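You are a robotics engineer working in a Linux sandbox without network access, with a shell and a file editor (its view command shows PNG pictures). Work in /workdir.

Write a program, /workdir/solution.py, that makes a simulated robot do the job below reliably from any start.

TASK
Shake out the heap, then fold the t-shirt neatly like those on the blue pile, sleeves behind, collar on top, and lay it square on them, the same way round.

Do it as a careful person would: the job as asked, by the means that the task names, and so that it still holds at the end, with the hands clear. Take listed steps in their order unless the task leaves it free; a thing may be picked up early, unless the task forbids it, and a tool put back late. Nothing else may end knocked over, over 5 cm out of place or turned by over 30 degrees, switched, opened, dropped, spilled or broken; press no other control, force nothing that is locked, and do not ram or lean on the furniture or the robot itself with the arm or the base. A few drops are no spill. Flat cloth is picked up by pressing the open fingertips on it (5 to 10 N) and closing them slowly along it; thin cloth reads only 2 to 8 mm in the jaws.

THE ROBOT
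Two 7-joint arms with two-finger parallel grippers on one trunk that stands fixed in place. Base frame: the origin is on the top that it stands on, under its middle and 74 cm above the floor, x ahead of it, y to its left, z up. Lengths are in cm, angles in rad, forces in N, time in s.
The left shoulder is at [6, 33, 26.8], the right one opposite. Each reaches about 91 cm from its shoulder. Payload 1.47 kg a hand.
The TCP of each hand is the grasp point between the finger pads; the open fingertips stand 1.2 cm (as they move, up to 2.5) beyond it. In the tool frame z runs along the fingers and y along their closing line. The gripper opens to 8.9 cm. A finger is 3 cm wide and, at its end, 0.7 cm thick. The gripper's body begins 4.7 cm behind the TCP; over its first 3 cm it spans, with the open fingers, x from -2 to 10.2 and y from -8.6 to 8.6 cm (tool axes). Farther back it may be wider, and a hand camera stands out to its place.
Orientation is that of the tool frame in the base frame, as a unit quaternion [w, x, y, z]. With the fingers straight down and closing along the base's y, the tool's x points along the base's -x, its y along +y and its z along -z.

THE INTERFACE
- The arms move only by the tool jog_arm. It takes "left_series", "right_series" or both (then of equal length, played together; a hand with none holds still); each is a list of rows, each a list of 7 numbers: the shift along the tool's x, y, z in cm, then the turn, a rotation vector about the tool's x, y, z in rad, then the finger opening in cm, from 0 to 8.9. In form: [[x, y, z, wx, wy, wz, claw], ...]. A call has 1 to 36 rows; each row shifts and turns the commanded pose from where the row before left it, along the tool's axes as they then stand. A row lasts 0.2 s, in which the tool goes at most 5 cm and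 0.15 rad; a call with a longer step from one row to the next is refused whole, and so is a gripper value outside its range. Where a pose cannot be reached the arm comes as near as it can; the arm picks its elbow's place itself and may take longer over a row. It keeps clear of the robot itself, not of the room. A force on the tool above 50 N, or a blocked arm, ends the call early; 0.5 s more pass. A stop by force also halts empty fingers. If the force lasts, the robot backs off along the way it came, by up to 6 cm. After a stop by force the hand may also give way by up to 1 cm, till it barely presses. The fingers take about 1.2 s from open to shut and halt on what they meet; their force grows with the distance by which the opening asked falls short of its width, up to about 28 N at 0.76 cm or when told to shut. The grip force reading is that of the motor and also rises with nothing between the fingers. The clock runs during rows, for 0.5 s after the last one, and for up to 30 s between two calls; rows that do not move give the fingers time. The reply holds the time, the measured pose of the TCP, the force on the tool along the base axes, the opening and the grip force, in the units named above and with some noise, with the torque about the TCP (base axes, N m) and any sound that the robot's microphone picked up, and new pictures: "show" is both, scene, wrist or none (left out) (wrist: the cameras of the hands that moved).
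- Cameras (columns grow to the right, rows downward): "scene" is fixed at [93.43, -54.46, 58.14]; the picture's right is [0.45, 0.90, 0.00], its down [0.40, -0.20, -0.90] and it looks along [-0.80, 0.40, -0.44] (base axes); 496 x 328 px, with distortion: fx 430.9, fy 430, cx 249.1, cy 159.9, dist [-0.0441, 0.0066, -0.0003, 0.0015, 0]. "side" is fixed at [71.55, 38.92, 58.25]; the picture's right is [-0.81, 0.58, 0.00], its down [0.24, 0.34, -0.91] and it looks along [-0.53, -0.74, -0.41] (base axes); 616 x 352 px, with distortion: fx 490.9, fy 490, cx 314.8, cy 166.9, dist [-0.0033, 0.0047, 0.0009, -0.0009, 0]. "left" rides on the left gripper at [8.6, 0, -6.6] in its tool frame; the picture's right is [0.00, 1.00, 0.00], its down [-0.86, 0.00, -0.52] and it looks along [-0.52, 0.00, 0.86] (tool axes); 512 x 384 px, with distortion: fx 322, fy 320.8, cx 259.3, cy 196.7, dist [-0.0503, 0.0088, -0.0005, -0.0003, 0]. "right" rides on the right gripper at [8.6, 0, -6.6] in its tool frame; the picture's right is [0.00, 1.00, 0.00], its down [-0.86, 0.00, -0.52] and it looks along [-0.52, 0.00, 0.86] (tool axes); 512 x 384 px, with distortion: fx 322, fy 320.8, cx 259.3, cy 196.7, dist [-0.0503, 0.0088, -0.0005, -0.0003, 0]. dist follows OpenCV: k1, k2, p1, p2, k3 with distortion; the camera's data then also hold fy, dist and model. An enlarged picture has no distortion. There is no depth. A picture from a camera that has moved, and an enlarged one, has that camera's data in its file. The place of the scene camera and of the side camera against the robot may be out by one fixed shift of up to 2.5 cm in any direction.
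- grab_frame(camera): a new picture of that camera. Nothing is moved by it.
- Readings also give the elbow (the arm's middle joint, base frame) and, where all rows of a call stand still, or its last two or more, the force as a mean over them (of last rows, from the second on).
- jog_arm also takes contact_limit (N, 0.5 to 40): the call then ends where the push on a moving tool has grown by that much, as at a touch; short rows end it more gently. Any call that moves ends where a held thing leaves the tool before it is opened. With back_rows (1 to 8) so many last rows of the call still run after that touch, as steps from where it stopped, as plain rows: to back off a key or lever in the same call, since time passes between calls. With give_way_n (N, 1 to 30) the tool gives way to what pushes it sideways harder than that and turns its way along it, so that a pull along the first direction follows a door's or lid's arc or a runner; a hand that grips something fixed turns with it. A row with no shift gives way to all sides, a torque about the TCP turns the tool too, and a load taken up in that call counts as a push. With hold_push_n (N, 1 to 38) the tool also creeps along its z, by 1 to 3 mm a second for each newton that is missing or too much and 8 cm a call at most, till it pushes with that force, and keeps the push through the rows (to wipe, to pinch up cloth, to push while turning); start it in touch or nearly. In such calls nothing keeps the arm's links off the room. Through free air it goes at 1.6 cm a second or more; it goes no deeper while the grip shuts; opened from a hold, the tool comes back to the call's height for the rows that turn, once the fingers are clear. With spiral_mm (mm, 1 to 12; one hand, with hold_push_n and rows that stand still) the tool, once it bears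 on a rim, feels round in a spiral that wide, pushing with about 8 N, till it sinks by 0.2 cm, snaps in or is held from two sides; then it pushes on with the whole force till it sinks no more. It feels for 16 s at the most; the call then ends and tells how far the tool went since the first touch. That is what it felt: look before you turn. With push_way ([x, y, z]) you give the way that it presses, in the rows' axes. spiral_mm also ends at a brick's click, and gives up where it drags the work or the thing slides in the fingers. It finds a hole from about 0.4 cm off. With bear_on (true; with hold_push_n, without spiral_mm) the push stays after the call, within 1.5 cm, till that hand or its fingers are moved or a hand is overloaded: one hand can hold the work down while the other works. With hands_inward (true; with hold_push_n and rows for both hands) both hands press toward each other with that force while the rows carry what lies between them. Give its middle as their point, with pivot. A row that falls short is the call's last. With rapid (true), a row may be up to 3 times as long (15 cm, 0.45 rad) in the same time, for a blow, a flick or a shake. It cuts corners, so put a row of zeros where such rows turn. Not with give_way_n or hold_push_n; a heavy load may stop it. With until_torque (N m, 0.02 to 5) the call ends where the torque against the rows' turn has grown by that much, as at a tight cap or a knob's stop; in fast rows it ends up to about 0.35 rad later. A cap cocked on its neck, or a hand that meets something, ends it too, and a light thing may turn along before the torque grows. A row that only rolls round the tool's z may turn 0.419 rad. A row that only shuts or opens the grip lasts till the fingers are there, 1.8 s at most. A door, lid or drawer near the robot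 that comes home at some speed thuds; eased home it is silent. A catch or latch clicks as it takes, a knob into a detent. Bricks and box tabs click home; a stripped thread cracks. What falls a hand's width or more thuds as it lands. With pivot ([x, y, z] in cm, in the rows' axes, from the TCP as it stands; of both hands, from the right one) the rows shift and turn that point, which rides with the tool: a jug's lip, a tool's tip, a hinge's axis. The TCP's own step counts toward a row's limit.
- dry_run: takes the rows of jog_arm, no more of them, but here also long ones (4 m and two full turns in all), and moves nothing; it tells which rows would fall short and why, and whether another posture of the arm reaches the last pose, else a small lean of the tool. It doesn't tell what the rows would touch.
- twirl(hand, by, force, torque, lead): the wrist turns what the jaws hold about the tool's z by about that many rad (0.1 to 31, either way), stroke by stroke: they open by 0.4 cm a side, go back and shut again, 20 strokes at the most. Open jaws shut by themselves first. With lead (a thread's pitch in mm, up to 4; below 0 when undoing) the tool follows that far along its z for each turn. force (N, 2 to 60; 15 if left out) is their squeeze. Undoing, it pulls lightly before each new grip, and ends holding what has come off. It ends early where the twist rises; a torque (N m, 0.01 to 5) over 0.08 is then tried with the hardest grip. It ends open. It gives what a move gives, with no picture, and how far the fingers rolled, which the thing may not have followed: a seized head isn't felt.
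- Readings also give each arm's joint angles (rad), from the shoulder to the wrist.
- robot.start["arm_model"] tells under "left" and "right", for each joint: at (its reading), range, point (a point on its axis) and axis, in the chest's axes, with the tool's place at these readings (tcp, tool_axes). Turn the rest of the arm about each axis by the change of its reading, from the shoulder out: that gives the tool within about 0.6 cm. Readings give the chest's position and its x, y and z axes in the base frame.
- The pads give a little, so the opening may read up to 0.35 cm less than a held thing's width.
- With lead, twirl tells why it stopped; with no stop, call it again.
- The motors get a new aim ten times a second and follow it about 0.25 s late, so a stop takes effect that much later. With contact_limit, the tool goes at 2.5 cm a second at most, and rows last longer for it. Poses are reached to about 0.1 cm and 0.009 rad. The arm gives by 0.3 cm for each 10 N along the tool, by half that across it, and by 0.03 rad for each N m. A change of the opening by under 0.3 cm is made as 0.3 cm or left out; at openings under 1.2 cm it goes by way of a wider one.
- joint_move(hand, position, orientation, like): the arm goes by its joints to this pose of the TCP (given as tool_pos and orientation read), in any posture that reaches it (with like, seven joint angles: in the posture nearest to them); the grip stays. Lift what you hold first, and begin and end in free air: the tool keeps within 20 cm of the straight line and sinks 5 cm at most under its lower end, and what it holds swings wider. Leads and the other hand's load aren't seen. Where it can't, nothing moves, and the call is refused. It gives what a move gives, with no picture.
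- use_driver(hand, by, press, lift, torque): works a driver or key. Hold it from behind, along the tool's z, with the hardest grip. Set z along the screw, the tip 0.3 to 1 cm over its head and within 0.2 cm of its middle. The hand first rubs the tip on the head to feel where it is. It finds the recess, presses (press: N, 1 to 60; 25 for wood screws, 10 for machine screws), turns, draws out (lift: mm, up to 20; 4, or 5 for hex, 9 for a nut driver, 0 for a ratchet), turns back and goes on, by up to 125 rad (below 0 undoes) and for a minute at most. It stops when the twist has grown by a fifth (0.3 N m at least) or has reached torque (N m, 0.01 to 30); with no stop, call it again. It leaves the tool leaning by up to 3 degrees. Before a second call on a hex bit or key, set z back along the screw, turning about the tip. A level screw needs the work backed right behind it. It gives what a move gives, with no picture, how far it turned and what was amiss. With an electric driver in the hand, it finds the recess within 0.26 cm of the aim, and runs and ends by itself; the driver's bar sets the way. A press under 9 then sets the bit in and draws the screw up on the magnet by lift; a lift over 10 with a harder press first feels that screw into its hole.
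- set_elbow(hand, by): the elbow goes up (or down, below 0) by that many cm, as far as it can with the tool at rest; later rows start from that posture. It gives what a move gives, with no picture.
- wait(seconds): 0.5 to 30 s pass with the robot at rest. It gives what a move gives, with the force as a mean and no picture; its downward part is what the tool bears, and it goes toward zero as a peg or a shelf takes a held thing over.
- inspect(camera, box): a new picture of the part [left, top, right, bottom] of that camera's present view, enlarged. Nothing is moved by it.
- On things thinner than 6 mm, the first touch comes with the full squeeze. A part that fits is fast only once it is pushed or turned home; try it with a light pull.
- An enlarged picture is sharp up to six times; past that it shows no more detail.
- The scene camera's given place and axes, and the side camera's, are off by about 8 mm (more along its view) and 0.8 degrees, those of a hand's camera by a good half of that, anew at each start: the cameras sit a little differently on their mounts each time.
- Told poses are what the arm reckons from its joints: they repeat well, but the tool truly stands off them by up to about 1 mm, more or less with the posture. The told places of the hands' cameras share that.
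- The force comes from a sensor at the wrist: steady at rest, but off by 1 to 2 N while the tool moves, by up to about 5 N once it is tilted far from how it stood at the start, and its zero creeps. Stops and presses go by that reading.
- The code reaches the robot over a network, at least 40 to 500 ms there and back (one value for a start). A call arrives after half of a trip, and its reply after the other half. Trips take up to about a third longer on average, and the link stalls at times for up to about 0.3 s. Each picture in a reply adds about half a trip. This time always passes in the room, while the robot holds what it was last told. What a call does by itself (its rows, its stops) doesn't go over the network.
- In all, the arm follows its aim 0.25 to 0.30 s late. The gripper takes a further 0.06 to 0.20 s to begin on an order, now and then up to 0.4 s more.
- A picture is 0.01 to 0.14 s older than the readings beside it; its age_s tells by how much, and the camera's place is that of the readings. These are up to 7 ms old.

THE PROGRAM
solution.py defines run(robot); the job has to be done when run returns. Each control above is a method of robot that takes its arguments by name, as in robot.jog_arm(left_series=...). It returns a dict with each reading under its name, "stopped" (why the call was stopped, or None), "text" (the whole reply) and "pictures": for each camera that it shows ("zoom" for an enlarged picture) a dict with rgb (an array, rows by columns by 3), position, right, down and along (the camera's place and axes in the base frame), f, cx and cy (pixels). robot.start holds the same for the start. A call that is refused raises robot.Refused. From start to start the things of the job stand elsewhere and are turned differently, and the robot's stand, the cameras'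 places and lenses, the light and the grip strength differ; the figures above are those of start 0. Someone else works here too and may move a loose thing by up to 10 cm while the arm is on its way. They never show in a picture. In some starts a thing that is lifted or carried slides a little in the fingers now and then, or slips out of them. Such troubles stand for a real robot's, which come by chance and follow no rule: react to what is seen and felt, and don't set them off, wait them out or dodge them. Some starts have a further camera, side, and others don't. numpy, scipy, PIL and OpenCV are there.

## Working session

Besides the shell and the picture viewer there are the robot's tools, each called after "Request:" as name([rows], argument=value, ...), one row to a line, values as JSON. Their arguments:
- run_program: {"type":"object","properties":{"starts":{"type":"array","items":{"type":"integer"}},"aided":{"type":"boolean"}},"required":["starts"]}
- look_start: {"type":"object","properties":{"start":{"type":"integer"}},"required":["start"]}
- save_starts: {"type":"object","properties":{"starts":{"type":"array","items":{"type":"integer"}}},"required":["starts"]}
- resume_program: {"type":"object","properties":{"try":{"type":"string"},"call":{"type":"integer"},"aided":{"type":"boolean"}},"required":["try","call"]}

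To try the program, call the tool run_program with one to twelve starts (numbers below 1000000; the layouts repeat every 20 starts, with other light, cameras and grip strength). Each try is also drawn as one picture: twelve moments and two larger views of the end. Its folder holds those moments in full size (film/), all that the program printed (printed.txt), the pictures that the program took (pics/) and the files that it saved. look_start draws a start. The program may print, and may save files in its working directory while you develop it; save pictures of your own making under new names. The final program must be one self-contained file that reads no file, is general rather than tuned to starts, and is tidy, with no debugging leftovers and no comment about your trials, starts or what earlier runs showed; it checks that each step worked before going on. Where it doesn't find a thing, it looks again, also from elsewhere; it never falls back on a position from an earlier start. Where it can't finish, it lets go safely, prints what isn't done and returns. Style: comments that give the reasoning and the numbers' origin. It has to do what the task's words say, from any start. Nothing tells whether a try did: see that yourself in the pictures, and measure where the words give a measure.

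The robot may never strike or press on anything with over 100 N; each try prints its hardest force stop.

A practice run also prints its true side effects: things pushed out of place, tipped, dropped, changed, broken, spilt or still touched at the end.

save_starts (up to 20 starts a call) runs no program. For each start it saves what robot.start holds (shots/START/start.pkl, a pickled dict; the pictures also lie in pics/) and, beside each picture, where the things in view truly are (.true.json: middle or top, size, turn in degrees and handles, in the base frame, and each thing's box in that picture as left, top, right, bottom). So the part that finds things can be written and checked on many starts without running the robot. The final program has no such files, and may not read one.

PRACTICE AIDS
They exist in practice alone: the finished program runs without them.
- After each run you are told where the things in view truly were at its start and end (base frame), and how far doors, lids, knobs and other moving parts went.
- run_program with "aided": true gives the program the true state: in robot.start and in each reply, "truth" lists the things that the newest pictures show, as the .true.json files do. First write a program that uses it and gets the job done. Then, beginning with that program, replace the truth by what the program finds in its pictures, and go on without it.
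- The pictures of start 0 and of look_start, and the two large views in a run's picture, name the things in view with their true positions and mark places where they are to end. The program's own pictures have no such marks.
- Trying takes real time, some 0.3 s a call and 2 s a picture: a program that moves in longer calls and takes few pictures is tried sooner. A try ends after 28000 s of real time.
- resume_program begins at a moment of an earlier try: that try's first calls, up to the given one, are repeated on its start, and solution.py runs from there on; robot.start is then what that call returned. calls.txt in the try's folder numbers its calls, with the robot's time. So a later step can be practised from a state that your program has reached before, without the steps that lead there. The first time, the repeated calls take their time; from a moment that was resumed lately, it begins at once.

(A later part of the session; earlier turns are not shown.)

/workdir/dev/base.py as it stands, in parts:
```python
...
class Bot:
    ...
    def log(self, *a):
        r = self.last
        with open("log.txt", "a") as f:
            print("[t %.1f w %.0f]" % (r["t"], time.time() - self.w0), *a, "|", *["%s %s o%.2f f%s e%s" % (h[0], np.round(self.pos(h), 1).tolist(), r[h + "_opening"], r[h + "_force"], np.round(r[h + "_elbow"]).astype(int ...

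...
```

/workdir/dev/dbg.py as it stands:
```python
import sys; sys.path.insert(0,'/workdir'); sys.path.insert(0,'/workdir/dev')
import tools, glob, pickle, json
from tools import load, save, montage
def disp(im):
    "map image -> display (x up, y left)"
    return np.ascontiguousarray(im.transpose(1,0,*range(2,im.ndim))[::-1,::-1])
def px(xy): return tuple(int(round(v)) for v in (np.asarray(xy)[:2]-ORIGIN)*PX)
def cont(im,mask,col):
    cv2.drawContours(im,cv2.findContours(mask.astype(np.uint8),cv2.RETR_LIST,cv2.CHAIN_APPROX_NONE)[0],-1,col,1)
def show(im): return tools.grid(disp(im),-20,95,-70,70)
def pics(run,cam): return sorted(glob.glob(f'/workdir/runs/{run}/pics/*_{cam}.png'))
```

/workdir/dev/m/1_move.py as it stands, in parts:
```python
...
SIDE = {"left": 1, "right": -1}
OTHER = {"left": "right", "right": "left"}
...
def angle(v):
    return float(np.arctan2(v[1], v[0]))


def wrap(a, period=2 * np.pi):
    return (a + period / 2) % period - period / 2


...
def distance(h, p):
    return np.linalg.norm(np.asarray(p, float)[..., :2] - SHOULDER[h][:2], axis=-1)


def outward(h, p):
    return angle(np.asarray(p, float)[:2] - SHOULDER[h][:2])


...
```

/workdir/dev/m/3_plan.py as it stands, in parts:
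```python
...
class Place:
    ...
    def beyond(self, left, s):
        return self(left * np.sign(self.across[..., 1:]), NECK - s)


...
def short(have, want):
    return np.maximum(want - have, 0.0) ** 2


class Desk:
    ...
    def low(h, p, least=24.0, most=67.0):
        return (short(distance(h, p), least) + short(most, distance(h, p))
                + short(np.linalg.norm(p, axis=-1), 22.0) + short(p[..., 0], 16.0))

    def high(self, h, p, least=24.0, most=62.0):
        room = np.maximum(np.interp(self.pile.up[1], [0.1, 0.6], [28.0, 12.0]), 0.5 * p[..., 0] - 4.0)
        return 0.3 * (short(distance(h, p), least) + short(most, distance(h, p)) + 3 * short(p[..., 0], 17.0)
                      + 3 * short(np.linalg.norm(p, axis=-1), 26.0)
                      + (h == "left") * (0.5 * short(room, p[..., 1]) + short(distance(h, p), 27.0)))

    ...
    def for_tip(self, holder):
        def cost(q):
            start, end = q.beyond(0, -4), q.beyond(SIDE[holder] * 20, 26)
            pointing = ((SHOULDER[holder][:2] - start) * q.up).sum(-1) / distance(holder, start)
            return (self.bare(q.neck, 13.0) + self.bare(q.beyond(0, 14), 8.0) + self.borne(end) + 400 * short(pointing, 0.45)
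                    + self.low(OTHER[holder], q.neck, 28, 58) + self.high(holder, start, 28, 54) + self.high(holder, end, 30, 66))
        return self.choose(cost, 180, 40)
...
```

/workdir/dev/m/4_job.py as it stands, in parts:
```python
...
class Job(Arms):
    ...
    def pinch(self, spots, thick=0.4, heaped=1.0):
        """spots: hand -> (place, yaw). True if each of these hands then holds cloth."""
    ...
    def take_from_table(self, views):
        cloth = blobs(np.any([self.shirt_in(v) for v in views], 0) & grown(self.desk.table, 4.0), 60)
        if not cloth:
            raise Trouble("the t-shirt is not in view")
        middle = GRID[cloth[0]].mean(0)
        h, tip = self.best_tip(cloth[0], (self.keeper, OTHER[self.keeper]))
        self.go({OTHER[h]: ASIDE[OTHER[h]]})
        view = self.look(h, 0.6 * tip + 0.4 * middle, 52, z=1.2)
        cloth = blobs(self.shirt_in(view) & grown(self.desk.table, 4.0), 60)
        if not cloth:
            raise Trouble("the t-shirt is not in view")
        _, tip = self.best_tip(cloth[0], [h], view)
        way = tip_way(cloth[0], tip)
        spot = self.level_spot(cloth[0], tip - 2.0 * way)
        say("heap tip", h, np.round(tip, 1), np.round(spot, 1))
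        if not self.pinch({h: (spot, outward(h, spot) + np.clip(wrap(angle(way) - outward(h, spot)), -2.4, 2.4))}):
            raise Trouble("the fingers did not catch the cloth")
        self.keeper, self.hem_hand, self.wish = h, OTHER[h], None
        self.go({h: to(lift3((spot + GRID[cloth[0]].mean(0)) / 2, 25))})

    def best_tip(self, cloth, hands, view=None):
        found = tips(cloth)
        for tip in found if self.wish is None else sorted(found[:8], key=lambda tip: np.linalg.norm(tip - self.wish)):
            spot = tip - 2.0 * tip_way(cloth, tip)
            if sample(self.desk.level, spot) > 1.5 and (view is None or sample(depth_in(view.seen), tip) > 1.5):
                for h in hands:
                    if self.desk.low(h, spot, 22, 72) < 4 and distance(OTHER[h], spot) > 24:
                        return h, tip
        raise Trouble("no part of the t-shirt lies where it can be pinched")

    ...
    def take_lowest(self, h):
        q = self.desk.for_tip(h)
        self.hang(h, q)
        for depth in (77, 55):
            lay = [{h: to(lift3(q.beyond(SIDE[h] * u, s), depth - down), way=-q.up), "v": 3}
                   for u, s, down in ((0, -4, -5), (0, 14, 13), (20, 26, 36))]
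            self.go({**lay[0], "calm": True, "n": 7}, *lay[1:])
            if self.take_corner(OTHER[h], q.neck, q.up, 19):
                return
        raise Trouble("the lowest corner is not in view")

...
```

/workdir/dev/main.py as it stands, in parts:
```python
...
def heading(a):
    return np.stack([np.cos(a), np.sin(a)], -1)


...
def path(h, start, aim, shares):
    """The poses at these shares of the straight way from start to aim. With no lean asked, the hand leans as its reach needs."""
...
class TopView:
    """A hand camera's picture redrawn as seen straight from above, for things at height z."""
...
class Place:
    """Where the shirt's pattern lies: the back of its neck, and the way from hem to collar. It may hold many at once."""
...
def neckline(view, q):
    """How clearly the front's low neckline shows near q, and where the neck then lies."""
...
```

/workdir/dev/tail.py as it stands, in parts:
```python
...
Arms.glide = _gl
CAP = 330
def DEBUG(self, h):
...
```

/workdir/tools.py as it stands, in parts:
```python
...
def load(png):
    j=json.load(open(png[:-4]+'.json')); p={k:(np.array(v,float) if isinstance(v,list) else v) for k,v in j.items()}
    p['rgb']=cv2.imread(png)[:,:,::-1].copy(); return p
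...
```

View /workdir/v/o.jpg

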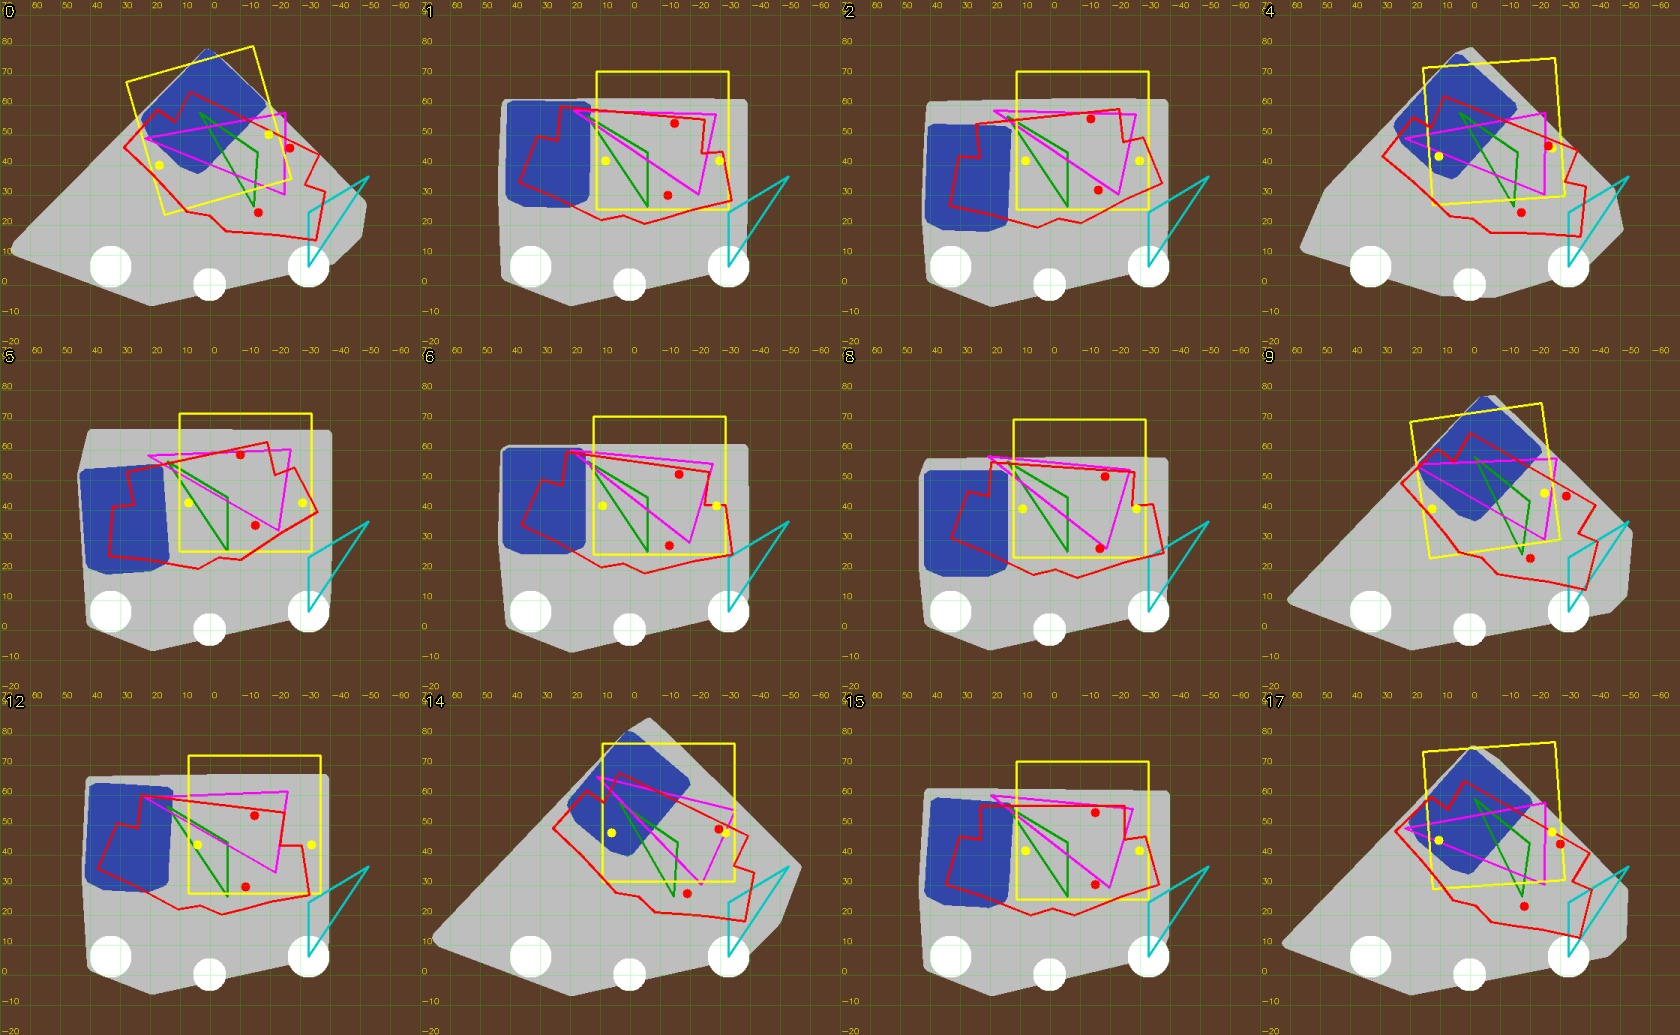

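```bash
cd /workdir/dev; python3 - <<'EOF'
def sub(f, a, b, n=1):
    s=open(f).read(); assert s.count(a)>=1, (f,a); open(f,'w').write(s.replace(a,b,n))
P,J='m/3_plan.py','m/4_job.py'
sub(P,"/ distance(holder, start)","/ np.maximum(distance(holder, start), 1.0)")
sub(J,"if not self.pinch({h: (spot, outward(h, spot) + np.clip(wrap(angle(way) - outward(h, spot)), -2.4, 2.4))}):","turn = np.clip(wrap(angle(way) - outward(h, spot)), -2.4, 2.4) * (distance(h, spot) < 72)\n        if not self.pinch({h: (spot, outward(h, spot) + turn)}):")
sub(J,"if self.desk.low(h, spot, 22, 72) < 4 and distance(OTHER[h], spot) > 24:","if self.desk.low(h, spot, 22, 78) < 4 and distance(OTHER[h], spot) > 22:")
EOF
./mk tail.py; (python3 mock2.py 0 2 8 14 > /tmp/a 2>&1; MIRROR=1 python3 mock2.py 8 > /tmp/c 2>&1) & (python3 mock2.py 9 12 17 15 > /tmp/b 2>&1; MIRROR=1 python3 mock2.py 9 > /tmp/d 2>&1); wait; cat /tmp/a /tmp/b; echo MIRROR; cat /tmp/c /tmp/d
```

```text
0
   11 21 attempt/take_lowest/hang/call ik 0.0 0.0 pan 21 gap 33 pole 12 dq 0.10 j7 1.4 [ 28 -15  88] [ 36 -53  42]
   13 27 attempt/take_lowest/call ik 0.0 0 pan 21 gap 42 pole 11 dq 0.09 j7 0.9 [57  3 41] [ 36 -53  42]
   19 36 attempt/take_sleeve/hold_out/stretch/call ik 0.0 0.0 pan 13 gap 28 pole 16 dq 0.04 j7 2.1 [30  9 68] [ 30 -61  68]
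   22 24 attempt/take_sleeve/lay_out/call ik 0.0 0.0 pan 13 gap 32 pole 24 dq 0.15 j7 2.0 [49 21 18] [ 57 -21  11]
   29 36 attempt/take_hem/hold_out/stretch/call ik 0.0 0.0 pan 14 gap 28 pole 16 dq 0.04 j7 2.1 [30  6 68] [ 30 -57  68]
   38 17 attempt/take_hem/pinch/call ik 0.0 0.0 pan 14 gap 26 pole 23 dq 0.18 j7 1.5 [25  9  7] [ 33 -32   7]
   41 19 attempt/take_fold_line/hold_out/call ik 0.0 0.0 pan 14 gap 26 pole 16 dq 0.32 j7 1.8 [30 -8 68] [ 30 -44  68]
   44 15 attempt/take_fold_line/glide/call ik 0.0 0.0 pan 13 gap 31 pole 16 dq 0.08 j7 1.9 [22 14 70] [ 33 -27  70]
   calls 70 t 217
2
   2 7 attempt/survey/call ik 0.0 0 pan 11 gap 50 pole 31 dq 0.18 j7 1.9 [35 28 12] [ 40 -30  56]
   13 27 attempt/take_lowest/call ik 0.0 0 pan 122 gap 51 pole 12 dq 0.09 j7 0.7 [56 14 41] [ 36 -53  42]
   66 31 attempt/lay_on_pile/call ik 0.0 0.0 pan 29 gap 13 pole 20 dq 0.23 j7 1.2 [52 19 57] [26 20 57]
   67 32 attempt/lay_on_pile/call ik 0.0 0.0 pan 26 gap 13 pole 17 dq 0.24 j7 1.1 [51 12  6] [26 13  6]
   calls 70 t 218
8
   2 7 attempt/survey/call ik 0.0 0 pan 11 gap 51 pole 32 dq 0.18 j7 1.9 [35 29 12] [ 40 -30  56]
   13 27 attempt/take_lowest/call ik 0.0 0 pan 122 gap 51 pole 12 dq 0.09 j7 0.7 [56 14 41] [ 36 -53  42]
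   66 32 attempt/lay_on_pile/call ik 0.0 0.0 pan 29 gap 13 pole 21 dq 0.22 j7 1.1 [52 20 57] [26 20 57]
   67 32 attempt/lay_on_pile/call ik 0.0 0.0 pan 26 gap 13 pole 17 dq 0.21 j7 1.1 [52 14  6] [26 14  6]
   calls 70 t 219
14
   11 20 attempt/take_lowest/hang/call ik 0.0 0.0 pan 21 gap 27 pole 12 dq 0.11 j7 0.9 [ 28 -15  88] [ 36 -53  42]
   13 27 attempt/take_lowest/call ik 0.0 0 pan 21 gap 42 pole 11 dq 0.09 j7 0.9 [57  3 41] [ 36 -53  42]
   19 36 attempt/take_sleeve/hold_out/stretch/call ik 0.0 0.0 pan 15 gap 28 pole 15 dq 0.04 j7 2.2 [30  2 68] [ 30 -68  68]
   44 15 attempt/take_fold_line/glide/call ik 0.0 0.0 pan 15 gap 30 pole 15 dq 0.07 j7 2.2 [29  8 70] [ 29 -34  70]
   calls 70 t 217
9
   11 20 attempt/take_lowest/hang/call ik 0.0 0.0 pan 22 gap 29 pole 13 dq 0.11 j7 1.3 [ 28 -18  88] [ 36 -53  42]
   13 27 attempt/take_lowest/call ik 0.0 0 pan 22 gap 37 pole 12 dq 0.09 j7 0.9 [60 -4 41] [ 36 -53  42]
   19 36 attempt/take_sleeve/hold_out/stretch/call ik 0.0 0.0 pan 15 gap 28 pole 15 dq 0.04 j7 2.2 [30  2 68] [ 30 -68  68]
   22 25 attempt/take_sleeve/lay_out/call ik 0.0 0.0 pan 15 gap 32 pole 29 dq 0.18 j7 1.9 [55 19 18] [ 57 -25  11]
   38 17 attempt/take_hem/pinch/call ik 0.0 0.0 pan 16 gap 28 pole 24 dq 0.17 j7 1.5 [26  6  7] [ 32 -36   7]
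   41 19 attempt/take_fold_line/hold_out/call ik 0.0 0.0 pan 16 gap 26 pole 14 dq 0.28 j7 2.1 [ 30 -15  68] [ 30 -51  68]
   44 15 attempt/take_fold_line/glide/call ik 0.0 0.0 pan 14 gap 30 pole 14 dq 0.10 j7 2.2 [22 12 70] [ 28 -30  70]
   calls 70 t 219
12
   13 27 attempt/take_lowest/call ik 0.0 0 pan 122 gap 51 pole 12 dq 0.09 j7 0.7 [56 14 41] [ 36 -53  42]
   66 30 attempt/lay_on_pile/call ik 0.0 0.0 pan 32 gap 14 pole 22 dq 0.22 j7 1.1 [61 19 57] [36 20 57]
   67 32 attempt/lay_on_pile/call ik 0.0 0.0 pan 131 gap 14 pole 22 dq 0.14 j7 1.0 [61 12  6] [36 13  6]
   68 9 attempt/lay_on_pile/call ik 0.0 0.0 pan 49 gap 13 pole 25 dq 0.19 j7 0.8 [61  9 24] [36 10 24]
   calls 70 t 219
17
   11 21 attempt/take_lowest/hang/call ik 0.0 0.0 pan 22 gap 28 pole 12 dq 0.12 j7 1.5 [ 27 -17  88] [ 36 -53  42]
   12 8 attempt/take_lowest/hang/shake/call ik 0.0 0 pan 114 gap 40 pole 13 dq 0.19 j7 1.4 [ 27 -17  88] [ 36 -53  42]
   13 27 attempt/take_lowest/call ik 0.0 0 pan 21 gap 39 pole 11 dq 0.10 j7 0.9 [58 -1 41] [ 36 -53  42]
   19 36 attempt/take_sleeve/hold_out/stretch/call ik 0.0 0.0 pan 14 gap 28 pole 16 dq 0.04 j7 2.1 [30  8 68] [ 30 -62  68]
   22 24 attempt/take_sleeve/lay_out/call ik 0.0 0.0 pan 13 gap 32 pole 24 dq 0.15 j7 2.0 [49 21 18] [ 57 -21  11]
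   29 36 attempt/take_hem/hold_out/stretch/call ik 0.0 0.0 pan 15 gap 28 pole 16 dq 0.04 j7 2.1 [30  5 68] [ 30 -59  68]
   38 17 attempt/take_hem/pinch/call ik 0.0 0.0 pan 15 gap 27 pole 24 dq 0.17 j7 1.5 [26  7  7] [ 32 -34   7]
   41 19 attempt/take_fold_line/hold_out/call ik 0.0 0.0 pan 15 gap 26 pole 15 dq 0.29 j7 1.9 [30 -9 68] [ 30 -45  68]
   44 15 attempt/take_fold_line/glide/call ik 0.0 0.0 pan 15 gap 30 pole 15 dq 0.08 j7 2.0 [26 11 70] [ 29 -31  70]
   calls 70 t 215
15
   13 27 attempt/take_lowest/call ik 0.0 0 pan 122 gap 51 pole 12 dq 0.09 j7 0.7 [56 14 41] [ 36 -53  42]
   66 31 attempt/lay_on_pile/call ik 0.0 0.0 pan 30 gap 13 pole 22 dq 0.22 j7 1.1 [56 18 57] [31 20 57]
   67 32 attempt/lay_on_pile/call ik 0.0 0.0 pan 30 gap 13 pole 20 dq 0.17 j7 1.1 [56 12  6] [30 13  6]
   calls 70 t 219
MIRROR
8
   2 7 survey/call ik 0.0 0 pan 11 gap 51 pole 32 dq 0.18 j7 1.9 [35 29 12] [ 40 -30  56]
   14 27 attempt/take_lowest/call ik 0.0 0 pan 122 gap 50 pole 12 dq 0.09 j7 0.7 [56 14 41] [ 36 -53  42]
   75 32 attempt/lay_on_pile/call ik 0.0 0.0 pan 29 gap 13 pole 21 dq 0.22 j7 1.1 [52 20 57] [26 20 57]
   76 32 attempt/lay_on_pile/call ik 0.0 0.0 pan 26 gap 13 pole 17 dq 0.21 j7 1.1 [52 14  6] [26 14  6]
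   calls 79 t 252
9
   12 20 attempt/take_lowest/hang/call ik 0.0 0.0 pan 22 gap 30 pole 13 dq 0.14 j7 1.3 [ 28 -18  88] [ 36 -53  42]
   14 27 attempt/take_lowest/call ik 0.0 0 pan 22 gap 37 pole 12 dq 0.09 j7 0.9 [60 -4 41] [ 36 -53  42]
   20 27 attempt/take_lowest/hang/call ik 0.0 0.0 pan 19 gap 9 pole 12 dq 0.29 j7 1.0 [52 22 36] [27 18 88]
   21 8 attempt/take_lowest/hang/shake/call ik 0 0.0 pan 118 gap 22 pole 13 dq 0.19 j7 1.5 [52 22 36] [27 18 88]
   22 27 attempt/take_lowest/call ik 0 0.0 pan 118 gap 9 pole 11 dq 0.11 j7 1.0 [52 22 36] [58  2 41]
   23 12 attempt/take_lowest/take_corner/find_corner/look/call ik 0.0 0 pan 15 gap 18 pole 20 dq 0.16 j7 2.1 [28 14 36] [58  2 41]
   24 14 attempt/take_lowest/take_corner/pinch/call ik 0.0 0 pan 12 gap 24 pole 21 dq 0.19 j7 2.0 [32 18  7] [58  2 41]
   27 23 attempt/take_sleeve/hold_out/call ik 0.0 0.0 pan 14 gap 21 pole 14 dq 0.33 j7 1.9 [ 30 -15  68] [ 30 -51  68]
   28 36 attempt/take_sleeve/hold_out/stretch/call ik 0.0 0.0 pan 15 gap 28 pole 15 dq 0.04 j7 2.4 [30  2 68] [ 30 -68  68]
   31 25 attempt/take_sleeve/lay_out/call ik 0.0 0.0 pan 16 gap 32 pole 21 dq 0.18 j7 2.4 [ 53 -14  11] [ 51 -58  18]
   33 23 attempt/take_sleeve/take_corner/find_corner/look/call ik 0.0 0 pan 35 gap 20 pole 13 dq 0.14 j7 2.4 [ 27 -15  36] [ 51 -58  18]
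   47 17 attempt/take_hem/pinch/call ik 0.0 0.0 pan 16 gap 28 pole 24 dq 0.17 j7 1.6 [26  6  7] [ 32 -36   7]
   50 19 attempt/take_fold_line/hold_out/call ik 0.0 0.0 pan 16 gap 26 pole 14 dq 0.28 j7 2.1 [ 30 -15  68] [ 30 -51  68]
   53 15 attempt/take_fold_line/glide/call ik 0.0 0.0 pan 14 gap 30 pole 14 dq 0.10 j7 2.2 [22 12 70] [ 28 -30  70]
   calls 79 t 252
```

```bash
cd /workdir/dev; python3 - <<'EOF'
def sub(f, a, b, n=1):
    s=open(f).read(); assert s.count(a)>=1, (f,a); open(f,'w').write(s.replace(a,b,n))
P,J='m/3_plan.py','m/4_job.py'
sub(P,"q.beyond(SIDE[holder] * 20, 26)","q.beyond(SIDE[holder] * 17, 26)")
sub(P,"+ self.low(OTHER[holder], q.neck, 28, 58) + self.high(holder, start, 28, 54) + self.high(holder, end, 30, 66))",
"+ self.low(OTHER[holder], q.neck, 28, 58) + self.high(holder, start, 28, 56) + self.high(holder, end, 30, 66)\n                    + 3 * short(start[:, 0], 30.0) + short(-q.neck[:, 1], 4.0))")
sub(J,"(20, 26, 36))]","(17, 26, 34))]")
EOF
./mk tail.py; python3 p3.py 0 2 8 9 14 17 | cut -c1-60;  MIRROR=1 python3 mock2.py 8 0 > /tmp/c 2>&1 & MIRROR=1 python3 mock2.py 9 14 > /tmp/d 2>&1; wait; grep -E "lowest|^[0-9]" /tmp/c /tmp/d -h
```

```text
0 tip ([34, -18], 176) tipR ([33, -11], 160) sleeve ([30, -2
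2 tip ([34, -14], 180) tipR ([34, -17], 180) sleeve ([30, -2
8 tip ([34, -7], 184) tipR ([34, -12], 172) sleeve ([27, -19
9 tip ([33, -20], 172) tipR ([33, -17], 152) sleeve ([30, -2
14 tip ([34, -17], 176) tipR ([34, -17], 176) sleeve ([30, -
17 tip ([34, -21], 176) tipR ([33, -16], 152) sleeve ([30, -
8
   23 11 attempt/take_lowest/take_corner/find_corner/look/call ik 0.0 0 pan 26 gap 14 pole 15 dq 0.20 j7 1.9 [ 31 -18  36] [ 57 -36  43]
0
9
   14 26 attempt/take_lowest/call ik 0.0 0 pan 24 gap 36 pole 13 dq 0.11 j7 1.3 [61 -8 43] [ 36 -53  42]
14
   23 11 attempt/take_lowest/take_corner/find_corner/look/call ik 0.0 0 pan 117 gap 14 pole 15 dq 0.20 j7 1.9 [ 31 -18  36] [ 57 -36  43]
```

```bash
cd /workdir/dev; cat > t10.py <<'EOF'
exec(open('/workdir/dev/main.py').read()); exec(open('/workdir/dev/dbg.py').read())
import re,os
for d in sorted(glob.glob('/workdir/runs/01[0-9]_start*')+glob.glob('/workdir/runs/02[23]_start*')):
    try: m=re.search(r'\] pile \[\s*(\S+)\s+(\S+?)\s*\] (\S+) (\S+)',open(d+'/log.txt').read())
    except: continue
    if not m or d.split('/')[-1][:3] not in('010','012','018','023'): continue
    x,y,a,top=map(float,m.groups()); a=np.radians(a+90); q=Place(np.array([x,y])+15*heading(a),a)
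    v=TopView(load(pics(os.path.basename(d),'left')[2]),top)
    c,o=neckline(v,q); print(os.path.basename(d),'%.3f'%c,o,end=' | ')
EOF
python3 t10.py; sed -i 's/^CAP = 330/CAP = 400/' tail.py; ./mk tail.py; cp -r m m_024
```

```text
018_start0 0.052 [ 0.   -0.25] | 018_start12 0.051 [ 0.   -0.25] | 018_start19 0.057 [-0.25 -0.25] | 018_start2 0.058 [ 0.   -0.25] | 018_start5 0.053 [ 0.   -0.25] | 018_start9 0.055 [ 0.   -0.25] | 023_start0 0.052 [ 0.   -0.25] | 023_start12 0.051 [-0.25 -0.25] | 023_start15 0.048 [-0.25 -0.25] | 023_start2 0.056 [ 0.   -0.25] | 023_start8 0.051 [-0.25 -0.25] | 023_start9 0.055 [ 0.   -0.25] | 
```

Request:
run_program(starts=[2,9,14,0,15,8], aided=true)

```text
start 2: the program ran to its end; ended at 404 s after 130 calls; force stops 2, the hardest at 53 N; side effects: cook tee is still touched; picture: runs/024_start2/film.png
truly, at the start (base frame, cm): blue t-shirt middle [47.7, -9.5, 4.4], its own corners (two of the hem, then the upper outer ends) [[57.1, -8.4, 0.5], [46.7, -11.5, 0.2], [55.4, 3.5, 1.2], [54.7, -15.4, 0.1]], the middle of its top edge [36.5, -6.6, 0.4], 12% lying open; folded blue t-shirt middle [35.0, 27.3, 2.9], turned 88.0 degrees; folded blue t-shirt middle [33.3, 27.2, 0.9], turned 86.0 degrees
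truly, at the end (base frame, cm): blue t-shirt middle [47.3, -19.5, 4.4], its own corners (two of the hem, then the upper outer ends) [[40.6, -11.3, 7.0], [59.1, -35.1, 16.7], [47.9, -13.2, 0.1], [39.1, -29.7, 0.3]], the middle of its top edge [39.1, -7.6, 0.3], 17% lying open; folded blue t-shirt middle [33.3, 27.2, 0.9], turned 86.0 degrees; folded blue t-shirt middle [35.0, 27.3, 2.9], turned 88.0 degrees

start 9: the program ran to its end; ended at 338 s after 130 calls; force stops 5, the hardest at 68 N; side effects: none; picture: runs/024_start9/film.png
truly, at the start (base frame, cm): blue t-shirt middle [34.1, -31.6, 4.4], its own corners (two of the hem, then the upper outer ends) [[42.2, -36.5, 0.5], [32.1, -32.5, 0.2], [48.2, -26.1, 1.2], [36.0, -40.5, 0.1]], the middle of its top edge [27.1, -22.3, 0.4], 12% lying open; folded blue t-shirt middle [55.9, -2.3, 2.9], turned 47.0 degrees; folded blue t-shirt middle [54.3, -1.6, 0.9], turned 45.0 degrees
truly, at the end (base frame, cm): blue t-shirt middle [41.8, -3.3, 3.1], its own corners (two of the hem, then the upper outer ends) [[43.1, -42.2, 2.0], [36.8, 1.9, 4.2], [47.6, 15.8, 3.7], [27.8, -11.6, 0.1]], the middle of its top edge [36.7, 19.5, 1.0], 45% lying open; folded blue t-shirt middle [55.9, -2.2, 2.9], turned 47.0 degrees; folded blue t-shirt middle [54.3, -1.6, 0.9], turned 45.0 degrees

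start 14: the program ran to its end; ended at 401 s after 113 calls; force stops 0; side effects: cook tee is still touched; picture: runs/024_start14/film.png
truly, at the start (base frame, cm): blue t-shirt middle [40.0, -33.3, 4.4], its own corners (two of the hem, then the upper outer ends) [[48.4, -37.8, 0.4], [38.1, -34.3, 0.2], [53.9, -27.0, 1.2], [42.4, -42.1, 0.1]], the middle of its top edge [32.6, -24.5, 0.4], 12% lying open; folded blue t-shirt middle [59.2, 1.3, 2.9], turned 50.0 degrees; folded blue t-shirt middle [57.4, 1.6, 0.9], turned 47.0 degrees
truly, at the end (base frame, cm): blue t-shirt middle [31.4, -32.1, 54.8], its own corners (two of the hem, then the upper outer ends) [[34.2, -69.8, 62.0], [33.5, -44.5, 29.1], [33.9, -1.9, 49.5], [30.7, -39.0, 36.3]], the middle of its top edge [30.7, -9.0, 57.5], 15% lying open

start 0: the program ran to its end; ended at 285 s after 92 calls; force stops 0; side effects: none; picture: runs/024_start0/film.png
truly, at the start (base frame, cm): blue t-shirt middle [33.0, -25.4, 4.4], its own corners (two of the hem, then the upper outer ends) [[40.4, -31.2, 0.5], [30.9, -26.1, 0.2], [47.7, -21.5, 1.2], [33.9, -34.5, 0.1]], the middle of its top edge [27.1, -15.4, 0.4], 12% lying open; folded blue t-shirt middle [56.6, 3.1, 2.9], turned 46.0 degrees; folded blue t-shirt middle [55.0, 3.9, 0.9], turned 44.0 degrees
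truly, at the end (base frame, cm): blue t-shirt middle [61.5, -3.5, 3.3], its own corners (two of the hem, then the upper outer ends) [[68.9, -13.5, -23.6], [57.1, -12.4, 4.1], [49.4, 0.9, 4.0], [57.4, 6.8, 5.8]], the middle of its top edge [46.0, 15.4, 4.1], 29% lying open; folded blue t-shirt middle [56.6, 3.1, 2.9], turned 46.0 degrees; folded blue t-shirt middle [55.0, 3.9, 0.9], turned 44.0 degrees

start 15: the program ran to its end; ended at 402 s after 126 calls; force stops 0; side effects: cook tee is still touched; picture: runs/024_start15/film.png
truly, at the start (base frame, cm): blue t-shirt middle [38.9, -9.9, 4.4], its own corners (two of the hem, then the upper outer ends) [[47.8, -6.6, 0.4], [38.3, -12.0, 0.2], [43.3, 4.6, 1.2], [47.1, -13.9, 0.1]], the middle of its top edge [27.3, -9.6, 0.4], 12% lying open; folded blue t-shirt middle [39.9, 26.9, 2.9], turned 86.0 degrees; folded blue t-shirt middle [38.3, 27.1, 0.9], turned 83.0 degrees
truly, at the end (base frame, cm): blue t-shirt middle [49.4, -7.7, 2.9], its own corners (two of the hem, then the upper outer ends) [[26.9, -27.7, 0.2], [56.5, -27.9, 3.4], [38.5, -16.0, 0.1], [40.6, 17.3, 4.1]], the middle of its top edge [54.6, 14.0, 6.2], 36% lying open; folded blue t-shirt middle [39.9, 26.9, 2.9], turned 86.0 degrees; folded blue t-shirt middle [38.3, 27.1, 0.9], turned 83.0 degrees

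start 8: the program ran to its end; ended at 304 s after 92 calls; force stops 0; side effects: none; picture: runs/024_start8/film.png
truly, at the start (base frame, cm): blue t-shirt middle [36.8, -12.6, 4.4], its own corners (two of the hem, then the upper outer ends) [[46.3, -13.2, 0.4], [35.5, -14.3, 0.2], [46.8, -1.1, 1.2], [42.7, -19.6, 0.1]], the middle of its top edge [26.4, -7.6, 0.4], 12% lying open; folded blue t-shirt middle [34.7, 27.9, 2.9], turned 90.0 degrees; folded blue t-shirt middle [33.0, 27.5, 0.9], turned 88.0 degrees
truly, at the end (base frame, cm): blue t-shirt middle [37.1, 28.5, 5.5], its own corners (two of the hem, then the upper outer ends) [[23.7, 26.0, 4.1], [30.0, 30.7, 5.2], [32.5, 24.6, 4.0], [31.6, 33.2, 5.3]], the middle of its top edge [18.7, 27.3, 4.2], 27% lying open; folded blue t-shirt middle [34.7, 27.9, 2.9], turned 90.0 degrees; folded blue t-shirt middle [32.9, 27.5, 0.9], turned 88.0 degrees
```

```bash
cd /workdir; python3 tl.py 024 2 9 14 0 15 8; W=170 ./lg 024 2 9 14 0 15 8 | sed -E 's/[0-9]+ glided;//g; s/[0-9]+ untwist (left|right);//g; s/array//g'
```

```text
== 2
53[l=S0/3] r->H0/2 75.6; 94[l=S0/3] r->S1/2 64.5; 136[l=S0/3] 42.8; 176[r=H0/3] 192[l=S0/15] FAIL(the t-shirt does not lie)
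 313[l=N/14] 314[l=N/14] FAIL(stopped in row 18 (left )
 FAIL(stopped in row 8 (right )
 339[l=N/14] 349[l=N/14] r->H1/3 378[r=H1/5] 389[r=H1/5] l->N/6
== 9
54[l=S0/3] r->H0/2 71.1; 95[l=S0/3] r->S1/4 64.0; 137[l=S0/3] 44.9; 182[l=H1/3] 202[r=H0/4] FAIL(the back lies on top)
 FAIL(stopped in row 9 (left h)
 FAIL(stopped in row 9 (left h)
 FAIL(stopped in row 9 (left h)
 FAIL(stopped in row 9 (left h)
 FAIL(stopped in row 10 (right)

== 14
64[l=S0/3] r->H0/4 70.7; 110[l=S0/3] r->S1/3 66.7; 156[l=S0/3] 43.4; 206[r=H0/4] 222[l=S0/19] FAIL(the t-shirt does not lie)
 346[l=N/9] r->H0/6 379[r=H0/7] l->N/11 65.3;
== 0
53[l=S0/3] r->H0/1 78.4; 95[l=S0/3] r->S1/3 67.1; 137[l=S0/2] 43.7; 180[r=H0/4] 196[l=S0/22]
== 15
54[l=S0/3] r->H0/2 77.3; 97[l=S0/3] r->S1/3 66.3; 140[l=S0/3] 45.6; 189[r=H0/2] 200[l=S0/16] FAIL(the t-shirt does not lie)
 323[l=N/11] 333[l=N/11] r->H1/8 363[r=H1/8] l->N/13 64.9; 402[l=N/13] r->H0/3
== 8
62[l=S0/2] r->H0/1 76.0; 112[l=S0/2] r->S1/1 63.5; 155[l=S0/2] 44.6; 202[l=H1/4] 218[r=S1/17]
== 2
18 pile [34.4 27.3] 88.2 3.93 0.42;24 heap tip left [53.8 5.2] [53. 3.5];52 corner right [34. -14.] [28.5 -7.5] [30.8 -7.8];75 span 75.6;94 corner right [30.6 -23.2] [25.8 -18.8] [27.8 -17.8];118 span 64.5;135 edge [30. -13.] 180 [32.6 -11. ] 176 44.1 1.8;159 span 42.8;174 fold line [7. -11.] 180 [([41.2, 9.5]),([41.6,-31.5])] [-9,-9];230 - cross_fold;235 pile again [34.9 27. ] 87.8 0.57;238 crossed [24.1 1. ] 181.3 183.9 0.36 fold 30.0 (0.035476017743349075,([-0.25, 0.5 ]));270 - lay_on_pile;278 final 0.029 [-0.75 1.5 ] out 9.0;289 Starting again: the t-shirt does not lie neatly on the pile | l [25,36,7] o0.41 r [36,-53,42] o8.87 q3 -0.6 2.5 [];318 Starting again: stopped in row 18 (left hand): the force on the tool passed its limit at 53 N (the readings are from after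 the stop) (hand on the other arm); the comm;321 Starting again: stopped in row 8 (right hand): the force on the tool passed its limit at 50 N (the readings are from after the stop) (hand on the other arm); the comm;349 corner right [34. -14.] [31.2 -12. ] [33.5 -11.8];389 corner left [34. -17.] [33.8 -9.5] [36. -10.];403 CRASH cap | l [36,-10,4] o0.43 r [60,-34,21] o0.52 q3 0.4 1.2 ;
== 9
19 pile [55.1 -2.7] 47.7 3.94 0.38;25 heap tip left [47.5 -23.8] [45.8 -24.8];54 corner right [33. -21.] [30.2 -14.5] [32.5 -15. ];77 span 71.1;95 corner right [32. -28.] [24.2 -23.2] [26. -22.];119 span 64.0;137 edge [27. -15.] 188 [30.2 -11.6] 186 46.0 2.6;165 span 44.9;180 fold line [9. -10.] 188 [([40.2,15.1]),([46.6,-25.4])] [-7,-3];234 - cross_fold;242 pile again [55.1 -2.7] 47.7 0.61;244 crossed [21.8 -1.5] 153.3 164.0 0.7 fold 30.8 (0.01036083698272705,([3.5,-1. ]));244 Starting again: the back lies on top | l [33,-18,42] o8.88 r [36,-53,42] o8.88 q3 0.0 -0.7 [];259 heap tip right [50. 17.5] [47.5 18.2];261 Starting again: stopped in row 9 (left hand): the force on the tool passed its limit at 60 N (the readings are from after the stop) (hand on the other arm); the comma;277 heap tip right [50. 17.5] [47.5 18.2];280 Starting again: stopped in row 9 (left hand): the force on the tool passed its limit at 66 N (the readings are from after the stop) (hand on the other arm); the comma;296 heap tip right [50. 17.5] [47.5 18.2];299 Starting again: stopped in row 9 (left hand): the force on the tool passed its limit at 53 N (the readings are from after the stop) (hand on the other arm); the comma;316 heap tip right [50. 17.5] [47.5 18.2];319 Starting again: stopped in row 9 (left hand): the force on the tool passed its limit at 61 N (the readings are from after the stop) (hand on the other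 arm); the comma;335 heap tip right [50. 17.5] [47.5 18.2];337 Starting again: stopped in row 10 (right hand): the force on the tool passed its limit at 68 N (the readings are from after the stop) (hand on the other arm); the com;
== 14
22 pile [58.6 1.3] 49.5 3.83 0.47;30 heap tip left [53.2 -25. ] [51.5 -26. ];64 corner right [34. -18.] [36. -27.] [38. -26.2];88 span 70.7;109 corner right [31.1 -27.4] [24.5 -29.8] [26.8 -29.2];136 span 66.7;156 edge [27. -19.] 184 [29.6 -19.2] 188 44.9 2.2;187 span 43.4;202 fold line [14. -11.] 180 [([48.6, 9.5]),([48.4,-31.5])] [0,-8];258 - cross_fold;266 pile again [58.2 1.2] 49.2 0.61;269 crossed [27.8 -3.4] 153.9 151.1 0.35 fold 29.8 (0.03930091857910156,([1. ,1.75]));303 - lay_on_pile;311 final 0.035 [1.25 -1. ] out 7.0;324 Starting again: the t-shirt does not lie neatly on the pile | l [56,14,7] o0.32 r [36,-53,42] o8.87 q3 -0.1 -0.7 [];346 corner right [34. -18.] [45. -22.] [47.2 -22.5];379 corner left [34. -17.] [39.2 -17.2] [41.5 -17.8];401 span 65.3;401 CRASH cap | l [30,-2,67] o0.59 r [30,-67,68] o0.43 q3 0.3 -0.5 ;
== 0
19 pile [56.3 2.9] 45.2 3.86 0.7;25 heap tip left [47.5 -19.8] [45.5 -20.2];53 corner right [34. -18.] [31.5 -13.5] [33.5 -12.5];77 span 78.4;95 corner right [28.1 -22.4] [23.2 -18. ] [25.2 -17.2];117 span 67.1;136 edge [26. -15.] 188 [29.2 -14.2] 188 45.0 1.4;162 span 43.7;177 fold line [12. -11.] 196 [([39.8,18.3]),([51.7,-20.9])] [-7,-4];233 - cross_fold;241 pile again [55.5 3.3] 45.6 0.61;243 crossed [23.8 0.6] 151.0 150.6 0.37 fold 29.0 (0.03208017349243164,([0. ,-0.5]));276 - lay_on_pile;284 final 0.039 [1.25 -0.5 ] out 2.3;284 - check;
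== 15
19 pile [39.8 27.3] 85.3 3.93 0.4;25 heap tip left [41.8 6.2] [41.2 4.2];54 corner right [34. -14.] [28. -10.8] [30. -9.8];78 span 77.3;96 corner right [30.6 -23.2] [24.5 -19.8] [26.5 -18.8];122 span 66.3;140 edge [30. -14.] 180 [32.4 -12.5] 177 46.6 1.5;172 span 45.6;186 fold line [7. -11.] 180 [([41.2, 9.5]),([41.1,-31.5])] [-10,-10];232 - cross_fold;238 pile again [40. 27.2] 84.8 0.58;241 crossed [25.9 4.2] 174.4 177.1 0.36 fold 29.9 (0.029142532497644424,([0.,0.]));283 - lay_on_pile;290 final 0.030 [-0.25 0.5 ] out 6.2;301 Starting again: the t-shirt does not lie neatly on the pile | l [31,36,7] o0.44 r [36,-53,42] o8.84 q3 0.0 -0.5 [];332 corner right [34. -14.] [32.8 -9. ] [34.8 -9.8];362 corner left [34. -17.] [44.8 -12. ] [47. -12.2];383 span 64.9;402 corner right [30.8 -24.1] [25. -26.8] [27. -26.2];402 CRASH cap | l [57,18,18] o0.27 r [34,-23,37] o8.84 q3 1.7 0.3 ;
== 8
19 pile [34.5 27.9] 89.9 3.87 0.33;27 heap tip left [45.8 0.8] [44.8 -1. ];61 corner right [34. -7.] [32.2 0.8] [34.5 1.2];92 span 76.0;111 corner right [28.6 -22.2] [23. -16.] [25. -15.2];137 span 63.5;155 edge [28. -14.] 184 [30.9 -10.9] 179 45.3 1.3;184 span 44.6;199 fold line [6. -10.] 180 [([40.5,10.5]),([40.2,-30.5])] [-12,-12];251 - cross_fold;257 pile again [34.5 27.9] 89.9 0.55;260 crossed [22.2 3.7] 175.2 171.9 0.37 fold 30.5 (0.03885652497410774,([-0.5 ,-0.75]));295 - lay_on_pile;303 final 0.032 [-1.5 -0.5] out 1.5;303 - check;
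```

```bash
cd /workdir/dev; python3 sn.py 4 480 024 2:238,278 14:269,311 15:241,290 0:243,284 8:260,303 9:242,244
```

```text
(no output)
```

View /workdir/v/o.jpg

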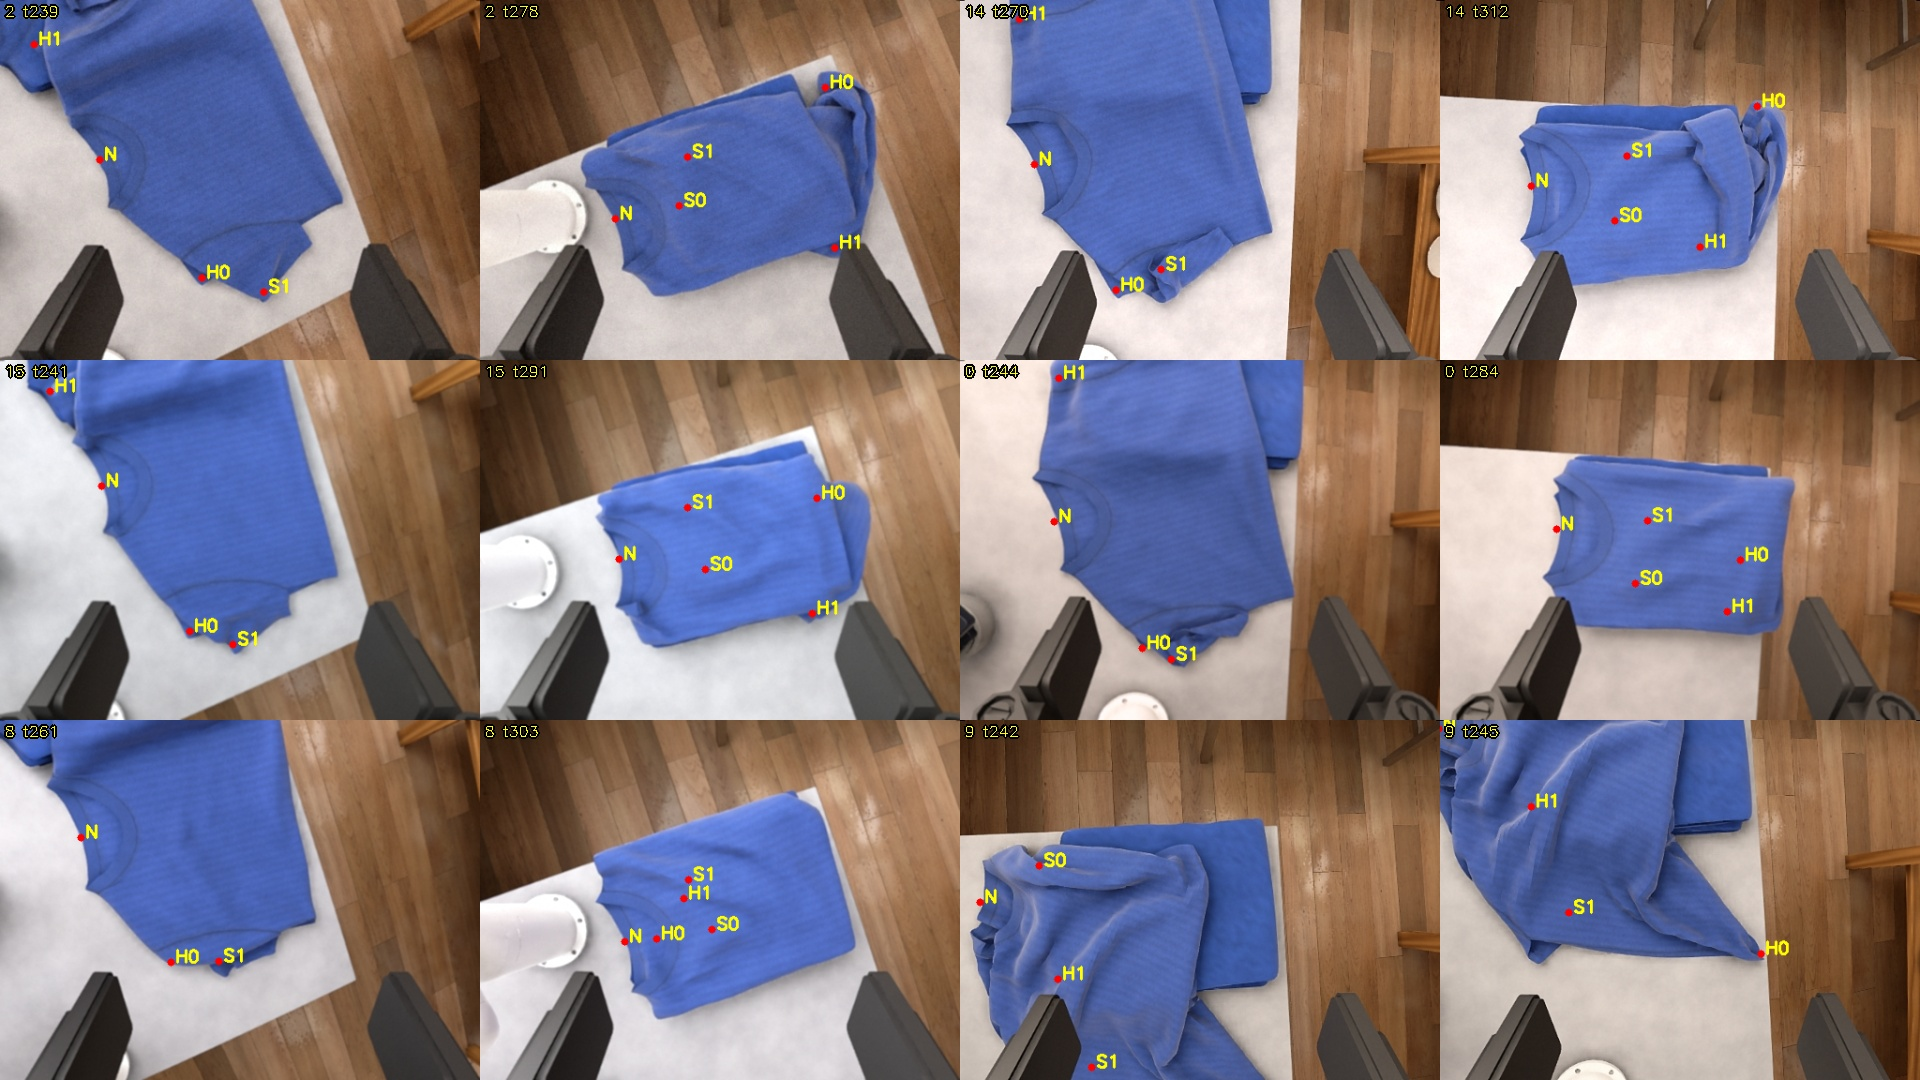

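```bash
cd /workdir; T=1 P=1 W=420 ./lg 024 2 | sed -n '/^270/,/^349/p' | sed -E 's/^([0-9]+ T .) .* \|/\1 |/' | cut -c1-330; T=1 P=1 ./lg 024 9 | sed -n '/^180/,/^234/p'| cut -c1-220; cd dev; python3 sn.py 4 480 024 9:182,202 2:176,192 0:180,196 8:202,218
```

```text
270 - lay_on_pile | l [51,10,25] o2.52 r [26,10,25] o2.44 q3 0.2 2.7 
278 T l | l [34,24,42] o8.87 r [36,-53,42] o8.87 q3 0.4 2.5 
278 final 0.029 [-0.75 1.5 ] out 9.0 | l [34,24,42] o8.87 r [36,-53,42] o8.87 q3 0.4 2.5 
289 Starting again: the t-shirt does not lie neatly on the pile | l [25,36,7] o0.41 r [36,-53,42] o8.87 q3 -0.6 2.5 []
292 untwist right | l [25,36,7] o0.35 r [36,-53,54] o4.03 q3 -0.7 2.2 
313 T r | l [60,3,43] o0.35 r [32,-15,36] o8.87 q3 -0.1 0.5 
314 T r | l [60,3,43] o0.35 r [32,-15,46] o8.87 q3 -0.1 0.4 
318 Starting again: stopped in row 18 (left hand): the force on the tool passed its limit at 53 N (the readings are from after the stop) (hand on the other arm); the commanded pose is now the measured one | l [37,-10,57] o0.35 r [31,-16,48] o8.87 q3 0.1 0.3 []
321 Starting again: stopped in row 8 (right hand): the force on the tool passed its limit at 50 N (the readings are from after the stop) (hand on the other arm); the commanded pose is now the measured one | l [39,-8,57] o0.35 r [31,-17,55] o4.03 q3 0.0 0.4 []
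338 T r | l [60,3,43] o0.35 r [32,-15,36] o8.87 q3 -0.1 0.5 
349 T r | l [60,3,21] o0.35 r [32,-15,36] o8.87 q3 0.0 0.5 
180 fold line [9. -10.] 188 [array([40.2,15.1]),array([46.6,-25.4])] [-7,-3] | l [66,20,5] o0.33 r [72,-23,9] o0.21 q3 -0.4 -1.9 
182 T r [[70.5,-25.4,18.8],[64.6,21.5,2.4],[21.0,18.9,0.2],[29.6,-27.3,0.2]] [25.5,-3.0,0.2] 0.62 18.8 | l [66,20,5] o0.33 r [72,-23,21] o3.99 q3 -0.4 -1.9 
202 T l [[46.8,-27.9,0.7],[62.6,20.9,14.5],[21.0,18.9,0.2],[29.6,-27.3,0.2]] [25.5,-2.9,0.2] 0.5 15.4 | l [66,20,16] o4.05 r [47,-25,3] o0.48 q3 -0.4 -1.8 
223 glided | l [32,17,41] o0.33 r [10,-22,41] o0.33 q3 -0.3 0.0 
234 - cross_fold | l [65,-2,19] o4.05 r [42,-40,15] o4.05 q3 -0.3 -1.3 
```

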